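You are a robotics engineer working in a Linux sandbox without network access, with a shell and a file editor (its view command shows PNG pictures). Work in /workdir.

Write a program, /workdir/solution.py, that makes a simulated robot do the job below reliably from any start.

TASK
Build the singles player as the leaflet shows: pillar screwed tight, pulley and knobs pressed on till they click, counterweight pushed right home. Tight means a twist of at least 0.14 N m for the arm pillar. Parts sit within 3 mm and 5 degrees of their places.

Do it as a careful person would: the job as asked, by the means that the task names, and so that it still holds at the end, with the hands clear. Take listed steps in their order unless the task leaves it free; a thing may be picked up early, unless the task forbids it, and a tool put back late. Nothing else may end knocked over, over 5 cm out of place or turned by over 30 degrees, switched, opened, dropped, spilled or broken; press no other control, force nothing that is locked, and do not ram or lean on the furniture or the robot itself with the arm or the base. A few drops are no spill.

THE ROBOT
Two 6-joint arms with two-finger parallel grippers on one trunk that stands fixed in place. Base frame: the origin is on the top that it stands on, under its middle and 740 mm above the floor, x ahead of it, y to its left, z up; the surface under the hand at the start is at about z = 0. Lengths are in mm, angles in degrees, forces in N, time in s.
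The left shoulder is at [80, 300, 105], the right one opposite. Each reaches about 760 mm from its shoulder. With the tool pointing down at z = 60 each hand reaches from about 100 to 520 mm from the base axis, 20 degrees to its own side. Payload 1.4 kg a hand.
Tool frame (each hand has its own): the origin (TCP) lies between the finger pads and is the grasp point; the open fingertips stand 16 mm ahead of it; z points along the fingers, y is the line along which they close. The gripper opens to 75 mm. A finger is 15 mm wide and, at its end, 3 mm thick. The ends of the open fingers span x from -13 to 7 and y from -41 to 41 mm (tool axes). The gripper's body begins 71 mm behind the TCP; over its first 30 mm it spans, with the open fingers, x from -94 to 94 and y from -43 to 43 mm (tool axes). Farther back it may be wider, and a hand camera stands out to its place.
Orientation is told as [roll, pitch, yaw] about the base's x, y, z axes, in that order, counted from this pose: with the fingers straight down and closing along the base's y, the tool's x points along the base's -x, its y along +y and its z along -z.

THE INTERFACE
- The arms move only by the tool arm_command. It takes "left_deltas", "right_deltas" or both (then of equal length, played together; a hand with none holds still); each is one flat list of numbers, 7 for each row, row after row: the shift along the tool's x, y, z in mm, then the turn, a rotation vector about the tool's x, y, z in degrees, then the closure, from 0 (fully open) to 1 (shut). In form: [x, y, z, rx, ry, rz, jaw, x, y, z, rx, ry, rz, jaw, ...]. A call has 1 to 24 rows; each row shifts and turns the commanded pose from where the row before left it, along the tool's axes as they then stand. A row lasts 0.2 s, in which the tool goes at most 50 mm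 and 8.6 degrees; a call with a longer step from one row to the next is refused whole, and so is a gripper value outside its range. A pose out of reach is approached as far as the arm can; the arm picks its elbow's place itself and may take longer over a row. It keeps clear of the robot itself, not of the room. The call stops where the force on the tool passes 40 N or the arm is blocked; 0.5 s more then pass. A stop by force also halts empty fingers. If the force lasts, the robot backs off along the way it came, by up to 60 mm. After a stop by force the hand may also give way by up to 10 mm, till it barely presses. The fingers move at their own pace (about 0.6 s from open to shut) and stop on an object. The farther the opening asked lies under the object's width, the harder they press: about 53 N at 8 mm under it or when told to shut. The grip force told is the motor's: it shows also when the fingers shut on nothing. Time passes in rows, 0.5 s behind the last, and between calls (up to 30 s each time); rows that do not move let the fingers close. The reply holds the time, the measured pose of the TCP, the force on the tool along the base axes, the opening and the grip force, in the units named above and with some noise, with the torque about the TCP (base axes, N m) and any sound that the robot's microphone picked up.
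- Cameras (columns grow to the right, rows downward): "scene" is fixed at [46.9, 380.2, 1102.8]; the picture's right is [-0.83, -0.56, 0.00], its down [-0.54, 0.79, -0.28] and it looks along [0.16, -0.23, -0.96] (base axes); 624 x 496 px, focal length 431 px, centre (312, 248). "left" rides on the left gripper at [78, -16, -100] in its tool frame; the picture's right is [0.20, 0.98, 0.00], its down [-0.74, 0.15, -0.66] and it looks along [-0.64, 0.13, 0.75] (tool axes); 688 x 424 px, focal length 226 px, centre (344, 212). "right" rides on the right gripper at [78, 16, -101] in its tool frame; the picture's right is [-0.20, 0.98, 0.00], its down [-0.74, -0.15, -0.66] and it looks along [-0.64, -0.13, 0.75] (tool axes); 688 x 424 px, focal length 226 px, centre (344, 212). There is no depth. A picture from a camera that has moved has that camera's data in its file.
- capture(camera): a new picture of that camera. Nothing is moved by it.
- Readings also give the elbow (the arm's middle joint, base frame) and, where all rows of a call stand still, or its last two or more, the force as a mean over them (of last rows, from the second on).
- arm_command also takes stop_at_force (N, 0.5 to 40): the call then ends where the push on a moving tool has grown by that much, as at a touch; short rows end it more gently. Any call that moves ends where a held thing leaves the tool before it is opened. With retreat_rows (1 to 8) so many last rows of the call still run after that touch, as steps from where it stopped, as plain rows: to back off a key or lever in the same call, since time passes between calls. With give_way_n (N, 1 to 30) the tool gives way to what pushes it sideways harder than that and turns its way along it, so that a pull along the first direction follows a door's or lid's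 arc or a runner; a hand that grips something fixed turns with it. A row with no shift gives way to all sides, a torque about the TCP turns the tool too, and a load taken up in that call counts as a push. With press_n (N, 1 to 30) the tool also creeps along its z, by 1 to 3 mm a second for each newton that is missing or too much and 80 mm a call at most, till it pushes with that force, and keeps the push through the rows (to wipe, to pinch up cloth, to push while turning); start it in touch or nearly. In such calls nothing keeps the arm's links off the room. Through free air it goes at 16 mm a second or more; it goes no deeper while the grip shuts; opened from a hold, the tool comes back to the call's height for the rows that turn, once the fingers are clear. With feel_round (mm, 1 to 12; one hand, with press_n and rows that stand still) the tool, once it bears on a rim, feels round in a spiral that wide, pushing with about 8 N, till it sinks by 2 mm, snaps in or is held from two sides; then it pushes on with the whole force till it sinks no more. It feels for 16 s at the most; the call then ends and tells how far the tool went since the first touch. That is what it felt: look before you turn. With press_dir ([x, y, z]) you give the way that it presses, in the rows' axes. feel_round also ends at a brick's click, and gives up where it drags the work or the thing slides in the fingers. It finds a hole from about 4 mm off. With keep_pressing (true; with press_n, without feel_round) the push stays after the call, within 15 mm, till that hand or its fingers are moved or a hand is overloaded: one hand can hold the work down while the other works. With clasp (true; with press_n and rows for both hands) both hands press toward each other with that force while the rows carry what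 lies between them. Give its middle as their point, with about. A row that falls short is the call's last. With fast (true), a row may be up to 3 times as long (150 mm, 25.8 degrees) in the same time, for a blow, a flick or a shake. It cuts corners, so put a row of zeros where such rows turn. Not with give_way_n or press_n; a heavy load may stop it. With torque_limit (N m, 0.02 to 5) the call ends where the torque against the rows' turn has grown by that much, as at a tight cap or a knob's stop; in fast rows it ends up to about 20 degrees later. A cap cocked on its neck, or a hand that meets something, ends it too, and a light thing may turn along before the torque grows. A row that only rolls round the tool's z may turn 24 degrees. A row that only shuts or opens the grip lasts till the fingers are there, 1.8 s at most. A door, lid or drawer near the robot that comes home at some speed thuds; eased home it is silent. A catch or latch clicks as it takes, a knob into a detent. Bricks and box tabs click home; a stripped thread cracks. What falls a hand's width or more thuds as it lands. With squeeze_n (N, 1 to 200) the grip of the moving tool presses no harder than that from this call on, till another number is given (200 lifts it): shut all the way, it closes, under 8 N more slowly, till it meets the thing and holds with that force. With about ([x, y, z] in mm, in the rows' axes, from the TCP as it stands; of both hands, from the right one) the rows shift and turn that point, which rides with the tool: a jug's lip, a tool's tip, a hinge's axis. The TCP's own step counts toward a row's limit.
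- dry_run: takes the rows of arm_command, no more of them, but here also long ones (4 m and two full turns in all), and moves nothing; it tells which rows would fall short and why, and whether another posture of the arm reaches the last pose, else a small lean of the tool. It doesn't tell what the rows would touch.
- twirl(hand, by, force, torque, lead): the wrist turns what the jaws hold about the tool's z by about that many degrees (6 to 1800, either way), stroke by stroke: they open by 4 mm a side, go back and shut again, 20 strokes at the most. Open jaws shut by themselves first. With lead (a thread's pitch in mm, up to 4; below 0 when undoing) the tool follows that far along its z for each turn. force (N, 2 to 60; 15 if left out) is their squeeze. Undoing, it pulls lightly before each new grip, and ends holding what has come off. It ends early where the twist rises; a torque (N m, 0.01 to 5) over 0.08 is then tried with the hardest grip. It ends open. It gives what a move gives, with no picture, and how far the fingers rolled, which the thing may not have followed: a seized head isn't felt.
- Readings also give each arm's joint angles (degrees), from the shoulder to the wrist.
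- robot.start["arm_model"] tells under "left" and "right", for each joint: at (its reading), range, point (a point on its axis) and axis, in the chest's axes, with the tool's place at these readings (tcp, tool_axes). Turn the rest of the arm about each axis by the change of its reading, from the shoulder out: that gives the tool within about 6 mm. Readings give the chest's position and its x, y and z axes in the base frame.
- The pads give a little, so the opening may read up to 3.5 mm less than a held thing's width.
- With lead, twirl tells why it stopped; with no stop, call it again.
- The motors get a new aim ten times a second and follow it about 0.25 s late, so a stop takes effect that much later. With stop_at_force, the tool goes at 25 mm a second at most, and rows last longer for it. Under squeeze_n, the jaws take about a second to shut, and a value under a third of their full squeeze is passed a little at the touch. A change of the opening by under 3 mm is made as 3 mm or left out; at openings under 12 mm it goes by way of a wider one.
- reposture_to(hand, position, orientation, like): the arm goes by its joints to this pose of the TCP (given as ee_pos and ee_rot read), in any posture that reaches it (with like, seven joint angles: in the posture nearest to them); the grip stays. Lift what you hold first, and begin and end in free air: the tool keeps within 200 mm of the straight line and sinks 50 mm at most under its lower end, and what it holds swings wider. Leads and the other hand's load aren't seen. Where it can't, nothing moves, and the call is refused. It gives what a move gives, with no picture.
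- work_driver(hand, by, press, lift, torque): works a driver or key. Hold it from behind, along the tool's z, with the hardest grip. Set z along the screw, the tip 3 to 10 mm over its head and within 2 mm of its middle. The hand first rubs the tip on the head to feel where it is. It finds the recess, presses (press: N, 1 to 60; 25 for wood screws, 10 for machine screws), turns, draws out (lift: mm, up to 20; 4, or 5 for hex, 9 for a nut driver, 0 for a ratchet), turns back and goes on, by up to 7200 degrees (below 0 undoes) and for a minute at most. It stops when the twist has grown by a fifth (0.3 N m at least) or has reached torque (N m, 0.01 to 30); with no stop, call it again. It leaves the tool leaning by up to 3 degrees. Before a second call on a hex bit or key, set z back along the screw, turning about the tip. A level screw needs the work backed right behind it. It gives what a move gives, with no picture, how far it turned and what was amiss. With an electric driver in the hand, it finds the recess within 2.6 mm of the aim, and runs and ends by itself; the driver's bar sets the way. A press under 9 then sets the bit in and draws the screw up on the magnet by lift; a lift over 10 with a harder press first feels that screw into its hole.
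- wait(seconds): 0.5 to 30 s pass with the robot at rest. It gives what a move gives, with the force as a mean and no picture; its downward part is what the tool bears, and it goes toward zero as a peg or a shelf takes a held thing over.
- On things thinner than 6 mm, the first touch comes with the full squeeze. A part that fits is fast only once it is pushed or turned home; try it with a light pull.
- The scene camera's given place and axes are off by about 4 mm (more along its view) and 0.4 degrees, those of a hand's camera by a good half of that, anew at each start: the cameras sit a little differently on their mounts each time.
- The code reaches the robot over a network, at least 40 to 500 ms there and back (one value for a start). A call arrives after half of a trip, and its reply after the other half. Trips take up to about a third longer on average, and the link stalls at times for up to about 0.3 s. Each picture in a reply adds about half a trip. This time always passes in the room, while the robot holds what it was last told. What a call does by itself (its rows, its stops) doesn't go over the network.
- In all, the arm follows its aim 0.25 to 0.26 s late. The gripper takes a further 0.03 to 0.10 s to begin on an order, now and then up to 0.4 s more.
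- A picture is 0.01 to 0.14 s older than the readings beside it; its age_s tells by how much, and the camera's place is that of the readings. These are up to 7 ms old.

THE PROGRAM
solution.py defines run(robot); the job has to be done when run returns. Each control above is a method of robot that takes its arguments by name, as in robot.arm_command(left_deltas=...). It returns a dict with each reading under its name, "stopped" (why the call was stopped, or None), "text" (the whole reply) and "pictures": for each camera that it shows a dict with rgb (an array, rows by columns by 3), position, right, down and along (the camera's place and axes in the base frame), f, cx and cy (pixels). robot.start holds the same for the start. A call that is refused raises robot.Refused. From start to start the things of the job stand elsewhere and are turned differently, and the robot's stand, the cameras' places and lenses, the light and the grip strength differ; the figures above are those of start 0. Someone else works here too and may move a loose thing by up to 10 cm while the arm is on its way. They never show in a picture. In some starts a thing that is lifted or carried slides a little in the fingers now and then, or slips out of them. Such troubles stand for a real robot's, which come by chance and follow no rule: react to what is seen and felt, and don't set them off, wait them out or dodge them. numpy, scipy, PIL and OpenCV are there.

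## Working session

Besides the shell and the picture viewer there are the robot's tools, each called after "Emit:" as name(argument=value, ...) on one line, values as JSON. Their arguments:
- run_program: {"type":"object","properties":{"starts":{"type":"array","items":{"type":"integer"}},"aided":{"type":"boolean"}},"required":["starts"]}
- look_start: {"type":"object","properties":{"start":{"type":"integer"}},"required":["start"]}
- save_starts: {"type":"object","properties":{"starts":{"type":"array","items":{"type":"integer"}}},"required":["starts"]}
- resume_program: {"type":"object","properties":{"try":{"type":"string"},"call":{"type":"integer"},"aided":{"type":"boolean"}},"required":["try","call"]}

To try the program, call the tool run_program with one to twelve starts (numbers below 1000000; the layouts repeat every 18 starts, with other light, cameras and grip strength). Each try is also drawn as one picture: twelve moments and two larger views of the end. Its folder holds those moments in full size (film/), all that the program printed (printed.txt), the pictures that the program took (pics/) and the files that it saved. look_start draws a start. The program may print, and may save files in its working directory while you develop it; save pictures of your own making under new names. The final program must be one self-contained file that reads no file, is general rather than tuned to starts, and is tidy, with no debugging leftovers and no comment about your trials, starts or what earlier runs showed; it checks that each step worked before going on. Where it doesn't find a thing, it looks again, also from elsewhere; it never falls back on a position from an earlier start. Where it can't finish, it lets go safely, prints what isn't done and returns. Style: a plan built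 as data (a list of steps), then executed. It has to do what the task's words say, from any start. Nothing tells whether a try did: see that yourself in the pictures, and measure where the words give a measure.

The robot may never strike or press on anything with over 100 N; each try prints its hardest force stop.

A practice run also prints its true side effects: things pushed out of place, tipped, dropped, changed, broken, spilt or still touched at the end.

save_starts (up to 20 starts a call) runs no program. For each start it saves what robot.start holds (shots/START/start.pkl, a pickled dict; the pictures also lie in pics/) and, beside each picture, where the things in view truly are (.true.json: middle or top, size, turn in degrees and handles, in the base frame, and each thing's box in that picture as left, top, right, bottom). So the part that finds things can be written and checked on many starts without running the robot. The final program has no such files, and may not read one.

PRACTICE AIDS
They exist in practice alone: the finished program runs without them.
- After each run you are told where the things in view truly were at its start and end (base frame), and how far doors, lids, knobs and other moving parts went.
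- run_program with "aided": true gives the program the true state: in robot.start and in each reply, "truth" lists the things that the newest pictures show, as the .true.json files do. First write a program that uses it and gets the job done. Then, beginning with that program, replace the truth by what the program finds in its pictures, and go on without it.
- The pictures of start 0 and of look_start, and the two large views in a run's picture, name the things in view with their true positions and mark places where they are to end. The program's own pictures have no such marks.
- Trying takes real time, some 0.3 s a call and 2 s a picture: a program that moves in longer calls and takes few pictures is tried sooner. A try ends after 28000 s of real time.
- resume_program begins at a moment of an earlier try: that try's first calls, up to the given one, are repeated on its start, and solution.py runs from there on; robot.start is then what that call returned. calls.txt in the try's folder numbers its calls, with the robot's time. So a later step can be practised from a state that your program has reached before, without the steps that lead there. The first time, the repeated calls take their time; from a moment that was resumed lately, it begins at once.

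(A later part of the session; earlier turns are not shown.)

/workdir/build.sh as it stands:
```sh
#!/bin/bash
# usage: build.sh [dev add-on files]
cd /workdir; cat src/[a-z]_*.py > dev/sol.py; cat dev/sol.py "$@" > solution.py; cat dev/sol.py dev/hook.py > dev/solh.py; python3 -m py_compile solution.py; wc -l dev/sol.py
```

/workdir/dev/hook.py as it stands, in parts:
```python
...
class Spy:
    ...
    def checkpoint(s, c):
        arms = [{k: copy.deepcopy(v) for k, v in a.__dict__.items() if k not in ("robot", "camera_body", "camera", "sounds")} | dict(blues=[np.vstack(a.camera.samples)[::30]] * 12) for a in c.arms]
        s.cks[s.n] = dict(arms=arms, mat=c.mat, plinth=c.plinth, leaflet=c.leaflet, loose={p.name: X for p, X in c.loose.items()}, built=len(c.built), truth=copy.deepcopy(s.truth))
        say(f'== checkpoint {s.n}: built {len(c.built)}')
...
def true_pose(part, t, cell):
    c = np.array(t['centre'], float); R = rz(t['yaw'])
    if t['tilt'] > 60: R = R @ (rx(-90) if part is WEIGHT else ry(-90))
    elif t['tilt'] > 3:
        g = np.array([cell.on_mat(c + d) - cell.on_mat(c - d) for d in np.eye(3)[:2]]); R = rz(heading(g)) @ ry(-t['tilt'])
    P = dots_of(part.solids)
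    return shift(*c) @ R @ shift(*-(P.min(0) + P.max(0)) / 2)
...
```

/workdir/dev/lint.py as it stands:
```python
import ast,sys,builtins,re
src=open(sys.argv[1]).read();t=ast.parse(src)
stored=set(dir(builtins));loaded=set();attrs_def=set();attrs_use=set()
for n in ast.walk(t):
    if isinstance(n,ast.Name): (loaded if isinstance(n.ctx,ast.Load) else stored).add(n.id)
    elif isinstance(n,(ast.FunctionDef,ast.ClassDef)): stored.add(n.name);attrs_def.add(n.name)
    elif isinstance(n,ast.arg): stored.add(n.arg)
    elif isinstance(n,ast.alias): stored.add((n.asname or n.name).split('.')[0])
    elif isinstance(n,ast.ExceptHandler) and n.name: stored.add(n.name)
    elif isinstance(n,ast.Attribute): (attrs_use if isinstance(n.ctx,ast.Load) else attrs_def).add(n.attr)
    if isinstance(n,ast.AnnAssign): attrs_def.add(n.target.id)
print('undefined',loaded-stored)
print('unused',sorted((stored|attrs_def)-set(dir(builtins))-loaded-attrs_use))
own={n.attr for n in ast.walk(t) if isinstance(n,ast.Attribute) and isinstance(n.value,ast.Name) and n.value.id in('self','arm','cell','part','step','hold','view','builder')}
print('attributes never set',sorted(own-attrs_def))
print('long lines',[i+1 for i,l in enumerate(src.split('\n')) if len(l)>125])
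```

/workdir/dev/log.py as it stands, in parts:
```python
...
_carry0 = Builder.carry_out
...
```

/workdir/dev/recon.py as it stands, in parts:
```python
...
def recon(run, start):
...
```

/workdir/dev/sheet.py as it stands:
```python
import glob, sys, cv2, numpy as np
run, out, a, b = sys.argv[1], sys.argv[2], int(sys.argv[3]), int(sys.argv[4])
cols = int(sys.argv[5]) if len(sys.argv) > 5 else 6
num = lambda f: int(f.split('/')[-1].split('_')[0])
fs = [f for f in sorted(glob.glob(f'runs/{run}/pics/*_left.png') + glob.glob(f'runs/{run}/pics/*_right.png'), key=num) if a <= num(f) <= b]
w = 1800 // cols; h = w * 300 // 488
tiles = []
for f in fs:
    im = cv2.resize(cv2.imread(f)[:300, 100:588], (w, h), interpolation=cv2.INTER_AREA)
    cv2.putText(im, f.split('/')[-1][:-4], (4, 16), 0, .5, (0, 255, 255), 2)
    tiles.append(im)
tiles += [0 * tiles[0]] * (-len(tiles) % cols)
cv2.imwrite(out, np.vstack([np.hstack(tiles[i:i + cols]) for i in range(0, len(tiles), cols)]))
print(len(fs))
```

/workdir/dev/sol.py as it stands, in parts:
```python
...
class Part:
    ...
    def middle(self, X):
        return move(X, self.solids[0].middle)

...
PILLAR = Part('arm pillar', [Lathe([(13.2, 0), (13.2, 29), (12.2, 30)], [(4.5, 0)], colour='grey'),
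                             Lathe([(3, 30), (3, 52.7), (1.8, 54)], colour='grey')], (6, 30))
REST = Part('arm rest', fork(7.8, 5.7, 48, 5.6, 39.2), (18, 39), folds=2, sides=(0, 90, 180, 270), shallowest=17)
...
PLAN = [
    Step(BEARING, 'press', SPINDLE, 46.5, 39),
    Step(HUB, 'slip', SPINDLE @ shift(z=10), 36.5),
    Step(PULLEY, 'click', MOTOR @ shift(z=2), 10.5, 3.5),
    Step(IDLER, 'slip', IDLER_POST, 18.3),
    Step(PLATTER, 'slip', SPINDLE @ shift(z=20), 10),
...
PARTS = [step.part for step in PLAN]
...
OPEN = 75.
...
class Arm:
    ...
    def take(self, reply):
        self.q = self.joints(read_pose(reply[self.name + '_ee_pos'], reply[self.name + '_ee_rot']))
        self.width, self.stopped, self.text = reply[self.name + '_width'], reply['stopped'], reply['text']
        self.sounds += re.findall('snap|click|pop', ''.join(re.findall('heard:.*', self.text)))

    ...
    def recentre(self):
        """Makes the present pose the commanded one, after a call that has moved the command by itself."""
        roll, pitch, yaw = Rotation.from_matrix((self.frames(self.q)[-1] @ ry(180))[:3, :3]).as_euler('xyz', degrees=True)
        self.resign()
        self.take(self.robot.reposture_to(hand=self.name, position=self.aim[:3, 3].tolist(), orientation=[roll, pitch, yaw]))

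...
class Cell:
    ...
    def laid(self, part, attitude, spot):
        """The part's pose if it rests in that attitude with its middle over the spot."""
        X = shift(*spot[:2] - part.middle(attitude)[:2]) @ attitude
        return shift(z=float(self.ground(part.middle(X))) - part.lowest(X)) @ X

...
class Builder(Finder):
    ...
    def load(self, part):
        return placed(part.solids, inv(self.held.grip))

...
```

```bash
cd /workdir; sed -n '/^class Arm/,/def allows/p' src/d_arm.py; sed -n 355,385p runs/045_start320/calls.txt; grep -c . runs/045_start320/calls.txt; grep -n capture runs/045_start320/calls.txt | sed -n 68,78p
```

```text
class Arm:
    """One arm: its kinematics as read and as calibrated, and moves that allow for its soft joints."""

    def __init__(self, robot, name, sounds):
        self.robot, self.name, self.side = robot, name, 1 if name == 'left' else -1
        self.camera, self.camera_body = Camera(robot, name), Solid(CAMERA_BODY * (1, self.side, 1))
        self.foot, self.errors = np.array([60., 300 * self.side]), USUAL_ERRORS
        self.droop = np.zeros(6)        # the middle of each joint's play
        self.strain = np.zeros(6)       # how far the command leads each joint for the sake of a push
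        self.jaw, self.sounds = OPEN, sounds
        self.take(robot.start)
        self.aim, self.home = self.frames(self.q)[-1], self.q
        self.rated_mount = self.mount = inv(self.aim) @ camera_pose(robot.start['pictures'][name])

    # Kinematics

    def frames(self, q):
        """The links' poses and the tool's, going by the readings alone."""
        foot = shift(*self.foot, 105) @ rz(-self.side * q[0])
        upper = foot @ shift(20) @ ry(q[1])
        fore = upper @ shift(z=264) @ ry(q[2] - 90)
        wrist = fore @ shift(245, 0, 60) @ ry(q[3] - 90)
        tool = wrist @ shift(z=-74) @ rx(self.side * (q[4] - 90)) @ rz(self.side * q[5]) @ GRIPPER
        return foot, upper, fore, wrist, tool

    def joints(self, T):
        """The inverse of frames; beyond the arm's length the elbow is straight."""
        T = T @ inv(GRIPPER)
        wrist = T[:3, 3] - (*self.foot, 105)
        azimuth = heading(wrist)
        M = rz(-azimuth) @ T
        pitch = np.arctan2(M[0, 2], M[2, 2])
        angles = self.elbow(norm(wrist[:2]) - 20 + 74 * np.sin(pitch), wrist[2] + 74 * np.cos(pitch))
        return np.array([-self.side * azimuth, *angles, np.degrees(pitch) - sum(angles) + 180,
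                         90 - self.side * np.degrees(np.arcsin(M[1, 2])), self.side * heading(M[1, 1::-1])])

    @staticmethod
    def elbow(out, up):
        """The shoulder's and the elbow's angle that put the forearm's end there."""
        fore = np.hypot(245, 60)
        cosine = np.clip((out ** 2 + up ** 2 - 264 ** 2 - fore ** 2) / (2 * 264 * fore), -1, 1)
        bend = np.arccos(cosine)
        return np.degrees([np.arctan2(out, up) - np.arctan2(fore * np.sin(bend), 264 + fore * cosine),
                           bend + np.arctan2(60, 245)])

    def offsets(self, q, errors):
        """How far the joints truly stand from their readings."""
        upper, fore, hand = np.radians(np.cumsum(q[1:4]) - (0, 90, 180))
        wrist = -1.04 * np.sin(hand)
        elbow = .1 * wrist + .44 * np.cos(fore) + .11 * np.sin(fore)
        return errors[:6] + np.r_[0, errors[6:9] * (elbow + .8 * np.sin(upper), elbow, wrist), 0, 0]

    def footing(self, errors):
        return shift(*self.foot) @ twist(np.r_[errors[9:], 0]) @ shift(*-self.foot)

    def tool(self, q=None, errors=None):
        """Where the tool truly is."""
        q, errors = self.q if q is None else q, self.errors if errors is None else errors
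        return self.footing(errors) @ self.frames(q + self.offsets(q, errors))[-1]

    def solve(self, T, spare=1.5):
        """The readings at which the tool truly is at T, or None if that is too near a joint's limit."""
        true = self.joints(inv(self.footing(self.errors)) @ T)
        q = true - self.offsets(true - self.errors[:6], self.errors)
        return q if (q > LOW + spare).all() and (q < HIGH - spare).all() else None

    def body(self, q=None, width=None):
        """The solids of the hand, and those of the links."""
        q = self.q if q is None else q
        *links, tool = self.footing(self.errors) @ self.frames(q + self.offsets(q, self.errors))
        hand = placed([*fingers(self.width if width is None else width), *HAND, self.camera_body], tool)
        return hand, [link.moved(T) for link, T in zip(LINKS, links)]

    # Commands

    def take(self, reply):
        self.q = self.joints(read_pose(reply[self.name + '_ee_pos'], reply[self.name + '_ee_rot']))
        self.width, self.stopped, self.text = reply[self.name + '_width'], reply['stopped'], reply['text']
        self.sounds += re.findall('snap|click|pop', ''.join(re.findall('heard:.*', self.text)))

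    def resign(self):
        """Gives up the commanded pose for the one that was reached, as the robot does after a stop."""
        self.aim, self.strain = self.frames(self.q)[-1], np.zeros(6)

    def send(self, aims, **options):
        """Commands these poses of the tool, in the readings' terms, one a row."""
        rows = []
        for aim in aims:
            step = untwist(inv(self.aim) @ aim)
            for left in range(int(max(norm(step[:3]) / 49, norm(step[3:]) / 8.4)) + 1, 0, -1):
                step = untwist(inv(self.aim) @ aim) / left
                rows.append([*step, 1 - self.jaw / OPEN])
                self.aim = self.aim @ twist(step)
        for i in range(0, len(rows), 24):
            self.take(self.robot.arm_command(**{self.name + '_deltas': np.ravel(rows[i:i + 24]).tolist()}, **options))
            if self.stopped or 'out of reach' in self.text:
                self.resign() if self.stopped else self.recentre()
                return False
        return True

    def allows(self, path, last):
355 646.4 s dry_run
356 648.8 s arm_command
357 649.3 s capture
358 650.0 s dry_run
359 654.9 s arm_command
360 655.2 s capture
361 656.0 s dry_run
362 661.0 s arm_command
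363 661.4 s dry_run
364 667.0 s arm_command
365 669.1 s arm_command
366 669.5 s capture
367 672.1 s arm_command
368 674.8 s dry_run
369 678.9 s arm_command
370 679.3 s capture
371 679.9 s dry_run
372 684.0 s arm_command
373 684.4 s capture
374 685.1 s dry_run
375 690.9 s arm_command
376 691.2 s capture
377 693.9 s arm_command
378 696.9 s dry_run
379 701.6 s arm_command
380 702.0 s dry_run
381 707.8 s arm_command
382 708.2 s capture
383 708.9 s dry_run
384 714.6 s arm_command
385 717.9 s arm_command
815
354:354 645.8 s capture
357:357 649.3 s capture
360:360 655.2 s capture
366:366 669.5 s capture
370:370 679.3 s capture
373:373 684.4 s capture
376:376 691.2 s capture
382:382 708.2 s capture
386:386 718.2 s capture
390:390 728.8 s capture
393:393 731.9 s capture
```

```bash
cd /workdir; sed -n '/def recentre/,/^    def /p;/def look/,$p' src/d_arm.py; sed -n '/^class Camera/,$p' src/c_sight.py | head -50; python3 - <<'E'
import glob
ns = sorted(int(f.split('/')[-1].split('_')[0]) for f in glob.glob('/workdir/runs/045_start320/pics/*.png'))[3:]
cs = [int(l.split()[0]) for l in open('/workdir/runs/045_start320/calls.txt') if 'capture' in l]
print(len(ns), len(cs), [(n, c) for n, c in zip(ns, cs) if 380 < n < 425])
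E
```

```text
    def recentre(self):
        """Makes the present pose the commanded one, after a call that has moved the command by itself."""
        roll, pitch, yaw = Rotation.from_matrix((self.frames(self.q)[-1] @ ry(180))[:3, :3]).as_euler('xyz', degrees=True)
        self.resign()
        self.take(self.robot.reposture_to(hand=self.name, position=self.aim[:3, 3].tolist(), orientation=[roll, pitch, yaw]))

    def grip(self, width, **options):
    def look(self, beside):
        """Takes a picture; if the arm has stirred since it was last read, it waits and takes another."""
        for _ in range(4):
            view = self.camera.capture()
            if norm(view.eye - (self.frames(self.q)[-1] @ self.rated_mount)[:3, 3]) < 3:
                break
            self.take(self.robot.wait(seconds=.5))
        view.arm, view.q, view.width, view.beside = self, self.q, self.width, beside
        self.aim_view(view)
        return view

    def aim_view(self, view):
        hand, links = self.body(view.q, view.width)
        view.T, view.screens = self.tool(view.q) @ self.mount, hand[:-1] + links[:2] + view.beside

    def find_mount(self, views):
        """Measures how the camera sits on the hand, from the open fingers in its pictures."""
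        lines = [(np.array(line) + (0, side * OPEN / 2, 0)) * (1, self.side, 1)
                 for side, edges in FINGER_EDGES.items() for line in edges]
        views = [copy.copy(view) for view in views]
        for view in views:
            view.T, view.screens = self.rated_mount, []
        wires = [Wires(np.vstack(lines), lines=lines, step=2.5)]
        fits = [fit(views, wires, shift(x, y), (2.5, 2.5, 2.5, .2, .2, .2), self.rated_mount, FINE)
                for x in (-2.5, 2.5) for y in (-2, 2)]
        self.mount = inv(max(fits, key=SUPPORT).pose) @ self.rated_mount
class Camera:
    """One of the robot's cameras; the mat's blue in its first pictures sets its white balance."""

    def __init__(self, robot, name):
        self.robot, self.name = robot, name
        self.samples = []       # tones from where the mat is to be expected

    def capture(self):
        view = View(self.robot.capture(camera=self.name)['pictures'][self.name])
        view.names = self.colour_names(view)
        return view

    def mat_tone(self, view, tones):
        """How the mat looks to this camera: it is the bluest thing on the table in front of the robot."""
        if len(self.samples) < 12:
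            v, u = np.mgrid[:view.size[1]:6, :view.size[0]:6].reshape(2, -1)
            rays = view.rays(np.c_[u, v])
            spots = view.eye - rays * view.eye[2] / np.minimum(rays[:, 2:], -.01)
            self.samples.append(tones[v, u][(abs(spots[:, :2] - (355, 0)) < (150, 550)).all(1)])
        samples = np.vstack(self.samples)
        blueness = samples[:, 1] - samples[:, 0]
        return np.median(samples[blueness > np.percentile(blueness, 95) - .12], axis=0)

    def colour_names(self, view):
        """The nearest of COLOURS for each pixel."""
        smooth = cv2.GaussianBlur(view.rgb.astype(np.float32), (0, 0), .6) + 4
        r, g, b = np.log(smooth).transpose(2, 0, 1)
        tones = np.dstack([r - g, b - g, np.log(smooth.mean(2))])
        tones -= np.float32(self.mat_tone(view, tones) - COLOURS['blue'][0])
        misses = [np.square(norm((tones - np.float32(mean)) / np.float32(stray))) + 2 * np.log(stray).sum()
                  for mean, stray in COLOURS.values()]
        return np.where(smooth.min(2) > 224, NAMES.index('white'), np.argmin(misses, axis=0)).astype(np.uint8)


def camera_pose(picture):
    T = shift(*picture['position'])
    T[:3, :3] = Rotation.from_matrix(np.c_[picture['right'], picture['down'], picture['along']]).as_matrix()
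    return T


class View:
    """A picture with its camera's pose and the parts of the robot that screen it."""

    def __init__(self, picture):
        self.rgb, self.T = picture['rgb'], camera_pose(picture)
        self.lab = cv2.cvtColor(self.rgb.astype(np.float32) / 255, cv2.COLOR_RGB2Lab)
        self.focal, self.centre = picture['f'], np.array([picture['cx'], picture['cy']]) - .5
        self.size = np.array(self.rgb.shape[1::-1])
        self.names, self.screens = None, []

186 186 [(388, 346), (391, 349), (397, 354), (400, 357), (403, 360), (409, 366), (414, 370), (417, 373), (420, 376)]
```

Emit:
save_starts(starts=[320])

```text
shots/320: start.pkl, pics/000_scene.true.json, pics/000_right.true.json, pics/000_left.true.json
```

```bash
cd /workdir/dev; cat > mk320.py <<'E'
from recon import *
c, get, ns = recon('045_start320', 320)
loose = pickle.load(open('hm320.pkl', 'rb'))
X = true_pose(PILLAR, dict(centre=[419, 3, 21], yaw=-43, tilt=90), c)
loose[PILLAR.name] = c.laid(PILLAR, X, PILLAR.middle(X))
pickle.dump(dict(mat=c.mat, plinth=c.plinth, leaflet=c.leaflet, loose=loose,
                 arms=[(a.errors, a.mount, a.rated_mount, a.home, [np.vstack(a.camera.samples)[::30]] * 12) for a in c.arms]), open('ck320.pkl', 'wb'))
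E
export OMP_NUM_THREADS=1 OPENBLAS_NUM_THREADS=1; python3 mk320.py; cat > opt320.py <<'E'
LOOKS = False
CAP = 5000
_init0 = Builder.__init__
def _init(c, robot):
    st = robot.start; robot.start = _pk.load(open('/workdir/shots/320/start.pkl', 'rb')); _init0(c, robot); robot.start = st
Builder.__init__ = _init
def _prepare320(c):
    d = _pk.load(open('/workdir/dev/ck320.pkl', 'rb'))
    c.mat, c.plinth, c.leaflet = d['mat'], d['plinth'], d['leaflet']
    c.loose = {p: d['loose'][p.name] for p in PARTS if p.name in d['loose']}
    c.built = PLAN[:6]; PLAN[:] = PLAN[6:10]; PARTS[:] = [s.part for s in PLAN] + PARTS[10:]
    PLAN.extend(_REST_OF)
    r = c.robot.wait(seconds=.5)
    for a, (a.errors, a.mount, a.rated_mount, a.home, a.camera.samples) in []: pass
    for a, v in zip(c.arms, d['arms']):
        a.errors, a.mount, a.rated_mount, a.home, a.camera.samples = v
        a.take(r); a.jaw = min(OPEN, a.width); a.recentre()
_REST_OF = PLAN[10:]
Builder.prepare = _prepare320
def _carry3(c, step):
    c.robot.checkpoint(c); c.t0 = c.robot.last['t']
    if step.part in (PILLAR, REST): _carry0(c, step)
Builder.carry_out = _carry3
E
sed -i '/in \[\]: pass/d' opt320.py; cd /workdir; ./build.sh dev/hook.py dev/log.py dev/opt320.py
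```

```text
2323 dev/sol.py
```

Emit:
resume_program(try="045_start320", call=349, aided=false)

```text
start 320: the program ran to its end; ended at 1037 s after 212 calls; force stops 0; side effects: none; picture: runs/049_start320/film.png
truly, at the start (base frame, mm): walnut plinth middle [372.0, 258.0, 51.0], turned -169.0 degrees; brass bearing middle [192.0, 426.0, 10.0], turned -20.0 degrees; platter hub middle [235.0, 559.0, 18.0], turned 52.0 degrees; idler wheel middle [216.0, -102.0, 17.0], turned 156.0 degrees; spoked platter middle [409.0, 607.0, 13.0], turned 64.0 degrees; singles adapter middle [151.0, -14.0, 7.0], turned -118.0 degrees; arm rest middle [450.0, -85.0, 32.0], turned -90.0 degrees; tone arm middle [358.0, 61.0, 19.0], turned -90.0 degrees; counterweight middle [355.0, -15.0, 23.0], turned -90.0 degrees; motor pulley middle [64.0, 516.0, 8.0], turned -17.0 degrees; arm pillar middle [419.0, 3.0, 21.0], turned -43.0 degrees; speed knob middle [387.0, -100.0, 17.0], turned 12.0 degrees; volume knob middle [310.0, -116.0, 17.0], turned 82.0 degrees; blue work mat middle [355.0, 260.0, 7.0], turned -90.0 degrees; singles player leaflet middle [635.0, 260.0, 133.0], turned -90.0 degrees
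truly, at the end (base frame, mm): walnut plinth middle [372.0, 258.0, 51.0], turned -169.0 degrees; platter hub middle [411.0, 261.0, 66.0], turned -13.0 degrees; idler wheel middle [446.0, 235.0, 55.0], turned -163.0 degrees; spoked platter middle [410.0, 261.0, 71.0], turned 10.0 degrees; singles adapter middle [411.0, 260.0, 83.0], turned -47.0 degrees; arm rest middle [268.0, 271.0, 70.0], turned -169.0 degrees; tone arm middle [358.0, 61.0, 19.0], turned -90.0 degrees; counterweight middle [355.0, -15.0, 23.0], turned -90.0 degrees; motor pulley middle [468.0, 221.0, 56.0], turned -81.0 degrees; arm pillar middle [285.0, 183.0, 75.0], turned -150.0 degrees; speed knob middle [387.0, -100.0, 17.0], turned 12.0 degrees; volume knob middle [310.0, -116.0, 17.0], turned 82.0 degrees; blue work mat middle [355.0, 260.0, 7.0], turned -90.0 degrees
T 6 pillar the arm pillar is not where it was
calls 212 pictures 21 wall 956 cpu 20 sim 1037.0
```

```bash
cd /workdir; cp dev/clean_045.py solution.py; grep -v "creep\|  seat\|push" runs/049_start320/log.txt | cut -c1-210; python3 dev/sheet.py 049_start320 dev/s320b.png 0 2000 6
```

```text
== checkpoint 3: built 6
[3 t637] plan  arm pillar left final cost [0.4 1.8] ease 1 sweep 0.0 q [ 37.  26. 102.  18.  84.  -4.] [ 62.  11. 132.  57. 138. -69.]
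[6 t639] study pillar merit [0.17 0.27] change [0. 0. 0. 0. 0. 0.] at [428.  -5.  21.] 90 
[6 t639] TROUBLE arm pillar the arm pillar is not where it was
[25 t687] find arm pillar 4 0.76 [473. -64.  21.] 90 
[25 t687] plan arm pillar NONE
[25 t687] plan  arm pillar left final cost [0.6 1.5] ease 1 sweep 0.0 q [38. 36. 89. 13. 80. -7.] [ 60.   6. 132.  56. 131. -75.]
[25 t687] plan arm pillar NONE
[25 t687] plan ASIDE arm rest right to [220.   0.   8.] cost [0.1 0. ] ease 1 sweep 0.0 q [ 29.  33.  78.  56.  75. -61.] [ 65.  12. 107.  48. 102.  65.]
[28 t698] study rest merit [0.78 0.69] change [ 0.1  0.3  0.   0.   0.  -1.2] at [451. -85.  28.] 0 
[32 t704] grasp right lean 15 width -0.4 miss [ 1.1  0.8  2.6 -0.5  0.3  0.2]
[34 t706]   held sup 0.69 65 slid [-2.2 -0.6 -1.7  0.   0.   0. ] 
[37 t713]   held sup 0.83 67 slid [-2.  -0.8 -0.9  0.   0.   0. ] 
[47 t726] study rest merit [0.72 0.79] change [ 1.5 -1.1  0.   0.   0.   0.4] at [220.   0.  28.] 0 
[47 t726] plan  arm pillar left final cost [0.6 1.5] ease 1 sweep 0.0 q [38. 36. 89. 13. 80. -7.] [ 60.   6. 132.  56. 131. -75.]
[53 t741] study pillar merit [0.84 0.79] change [ 0.   0.4 -5.4  0.2  0.   0. ] at [476. -68.  21.] 90 
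[61 t752] grasp left lean 45 width -1.7 miss [-0.4 -0.1  0.8 -0.5 -0.3  0.1]
[63 t754]   held sup 0.84 305 slid [ 0.   0.5 -0.5  0.   0.1  0. ] 
[67 t764]   held sup 0.76 306 slid [ 0.2  0.5 -0.7  0.   0.1  0. ] 
[74 t772]   held sup 0.73 306 slid [ 0.3  0.5 -0.9  0.   0.2  0. ] 
[81 t782] enter 1.9 of 10.8
[85 t786] check pillar merit [0.86 0.82] [ 0.1  0.2  2.5 -0.4 -0.2  0. ] fast False 
[93 t799] check pillar merit [0.85 0.81] [ 0.  -0.3  3.  -0.3 -0.4  0. ] fast False 
[100 t817] stroke 100 15 0.1 -> 100.0 False
[107 t834] stroke 100 15 0.1 -> 100.0 False
[113 t848] stroke 100 15 0.1 -> 100.0 False
[119 t863] stroke 100 15 0.1 -> 100.0 False
[125 t878] stroke 100 15 0.1 -> 100.0 False
[131 t893] stroke 100 15 0.1 -> 100.0 False
[136 t907] stroke 100 15 0.1 -> 100.0 False
[141 t922] stroke 100 15 0.1 -> 100.0 False
[147 t936] stroke 100 15 0.1 -> 100.0 False
[153 t951] stroke 100 15 0.1 -> 100.0 False
   [156] arm_command torque_limit=0.1 : stopped in row 12 (left hand): the torque grew by the amount asked; the commanded pose is now the measured one | STOPPED stopped in row 12 (left hand): the torque grew by
[159 t964] stroke 100 15 0.1 -> 75.0 True
   [163] arm_command torque_limit=0.3 : stopped in row 8 (left hand): the torque grew by the amount asked; the commanded pose is now the measured one | STOPPED stopped in row 8 (left hand): the torque grew by t
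[166 t976] stroke 45 200 0.3 -> 15.0 True
   [169] arm_command torque_limit=0.17 : stopped in row 3 (left hand): the torque grew by the amount asked; the commanded pose is now the measured one | STOPPED stopped in row 3 (left hand): the torque grew by 
[172 t983] stroke 25 200 0.17 -> 2.5 True
[175 t986] check pillar merit [0.88 0.83] [ 0.1 -0.3 -0.6 -0.4 -0.3  0. ] fast True 
== checkpoint 175: built 7
[175 t986] plan  arm rest left final cost [0.1 0.1] ease 1 sweep 0.0 q [ 60.  15. 105.  55. 100.  60.] [  6. -15. 127.  56.  92.  17.]
[178 t991] study rest merit [0.74 0.8 ] change [ 0.9  2.9  0.   0.   0.  -1.2] at [221.   3.  28.] 0 
[188 t1004] grasp left lean 15 width -0.4 miss [-0.2 -0.2  1.3 -0.1 -0.4  0. ]
[190 t1006]   held sup 0.86 82 slid [ 0.2  0.7 -0.7  0.   0.   0. ] 
[193 t1012]   held sup 0.75 81 slid [ 0.4  0.7 -0.9  0.   0.   0. ] 
[197 t1017]   held sup 0.77 83 slid [ 0.5  0.6 -1.1  0.   0.   0. ] 
[206 t1029] enter -1.5 of 11.7
[210 t1033] check rest merit [0.75 0.71] [ 0.   0.3 -1.  -0.1  0.3 -0.5] fast False 
== checkpoint 210: built 8
== checkpoint 210: built 8
== checkpoint 210: built 8
== checkpoint 210: built 8
22
```

View /workdir/dev/s320b.png

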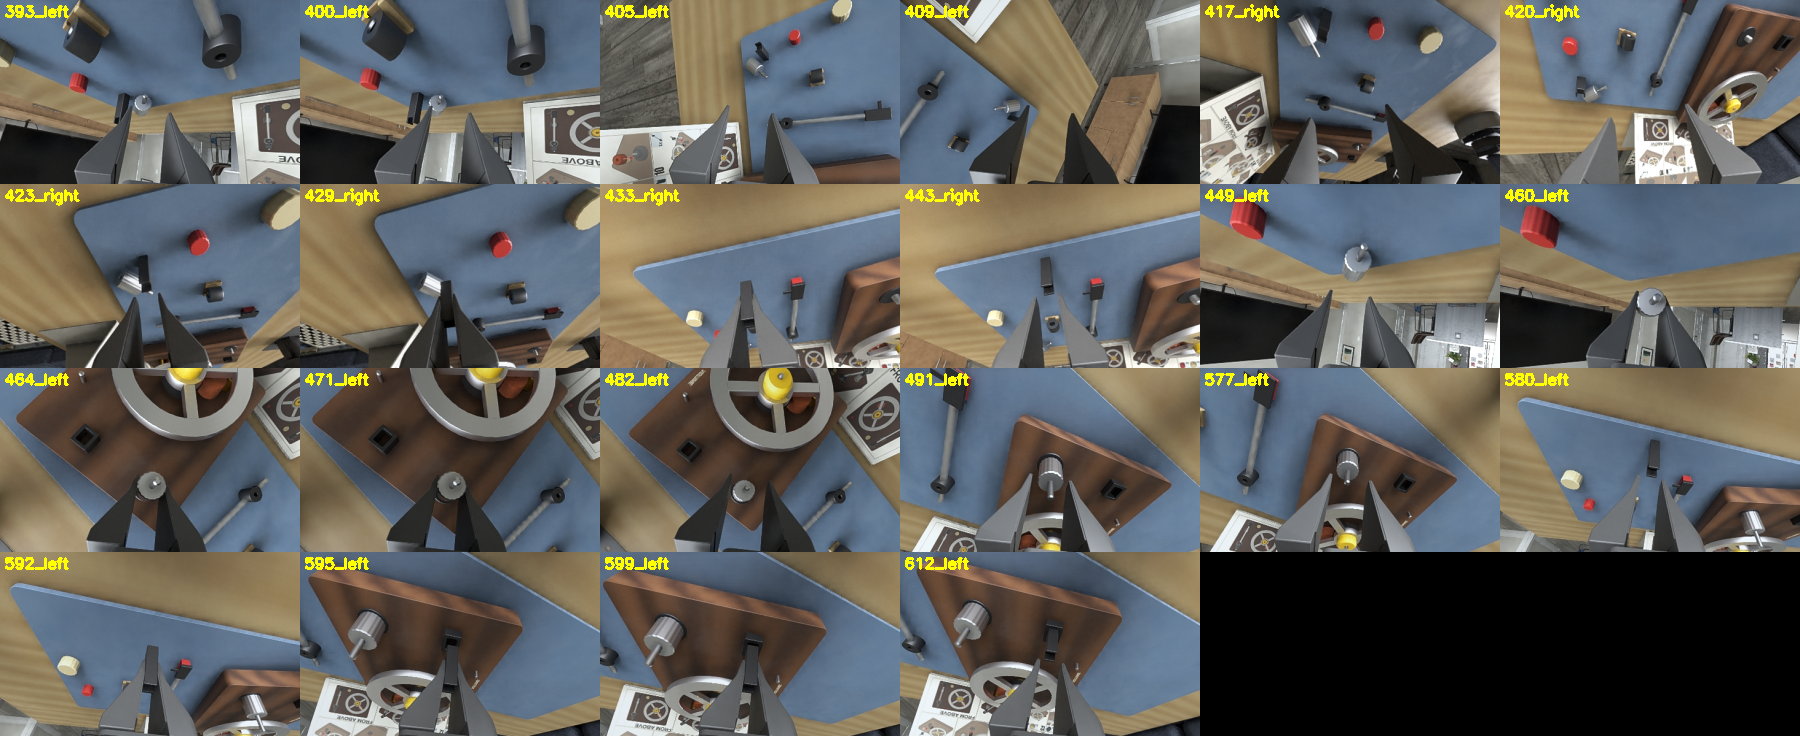

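```bash
cd /workdir; ./build.sh; python3 dev/lint.py dev/sol.py; cmp solution.py dev/sol.py && cp solution.py dev/clean_050.py && echo clean; diff dev/clean_045.py solution.py | grep '^>' | cut -c3-; grep -n -i -E "open\(|pickle|truth|debug|TODO|print\(|start [0-9]|trial" solution.py
```

```text
2323 dev/sol.py
undefined set()
unused ['_']
attributes never set ['LEVELS', 'PITCH']
long lines []
clean
    def things(self, *but):
        return self.fixtures() + [solid for part, X in self.loose.items() if part not in but
    def obstacles(self, arm, *but, parked=False):
        return Obstacles([TABLE, *placed(MAT, self.mat), *self.things(*but), *other])
ELBOW_ROOM = 70.    # from how far off another part may be in the hand's way
Carry = namedtuple('Carry', 'step take put final')      # the holds at both ends, and whether it ends in the seat
    def __init__(self, cell, step, shunned=(), ignored=()):
        self.obstacles = {arm: cell.obstacles(arm, self.part, *ignored, parked=True) for arm in cell.arms}
    def rests(self, start, attitude, barred=(), any_turn=False):
        things, used = Obstacles([*cell.things(part), *barred]), []
    def transfer(self, takings, Y):
    def stopover(self, X, takings, seatings, barred):
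        """The holds of a carry to a place from which one more takes the part to its seat, or else two more."""
        places, good = [Y for attitude in attitudes for Y in self.rests(X, attitude, barred)], []
                if self.transfer(takings, Y):
                    return self.transfer(takings, Y)
            if self.match(takings, self.takings(Y)) and any(self.transfer(self.takings(Y), Z) for Z in good):
                return self.transfer(takings, Y)
    def next_carry(self, barred=()):
        """The part's next carry, if there is one; with a barred zone, it only serves to get the part out of that zone.
        X, seatings = self.cell.loose[self.part], self.seatings()
            direct = not barred and not any(asides) and self.match(takings, seatings)
            holds = direct or self.match(takings) and self.stopover(X, takings, seatings, barred)
            if holds:
                return Carry(self.step, *holds, bool(direct))
        return None

    def clearing(self):
        """A carry that sets aside a loose part which keeps the hands from this one."""
        cell, own = self.cell, placed(self.part.solids, self.cell.loose[self.part])
        gaps = {part: Obstacles(own).room(placed(part.solids, X), ELBOW_ROOM) for part, X in cell.loose.items()}
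        near = sorted((part for part in gaps if part is not self.part and gaps[part] < ELBOW_ROOM), key=gaps.get)

        def free_without(parts):
            return bool(parts and Planner(cell, self.step, self.shunned, parts).next_carry())

        for part in [part for part in near if free_without([part])] or near * free_without(near):
            planner = Planner(cell, PLAN[PARTS.index(part)], self.shunned)
            carry = planner.next_carry(barred=[solid.grown(ELBOW_ROOM) for solid in own])
                return carry
        self.in_work = None     # the step whose part is being dealt with: the present one, or one that is in its way
        self.fast = False       # whether the part in work is known to be tight, or to go no further
        """Carries the part to its seat, or to where it can be taken in a way that suits the seat, or makes room for it."""
        planner = Planner(self, step, self.shunned)
        step, take, put, final = planner.next_carry() or planner.clearing()
        self.turn_to(step)
            self.reach(put.arm, put.pose @ shift(z=step.travel + STANDOFF) @ put.grip, self.load(step.part))
            self.put_down(step.part, put)
    def turn_to(self, step):
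        """Turns to the step's part, and looks for it if its place is not known."""
        self.in_work, part = step, step.part

    def advance(self, step):
        """Does the next thing that the step needs. Tells whether the step is done."""
        self.turn_to(self.in_work)
        self.turn_to(step)
        if self.on_post(step, self.loose[step.part]):
        self.in_work, self.fast, self.last_at, self.misled, self.shunned = step, False, None, [], []
                    self.recover(self.in_work, pending)
2321:        print(f'Stopped, as {trouble}. Not fitted: {left}.')
```

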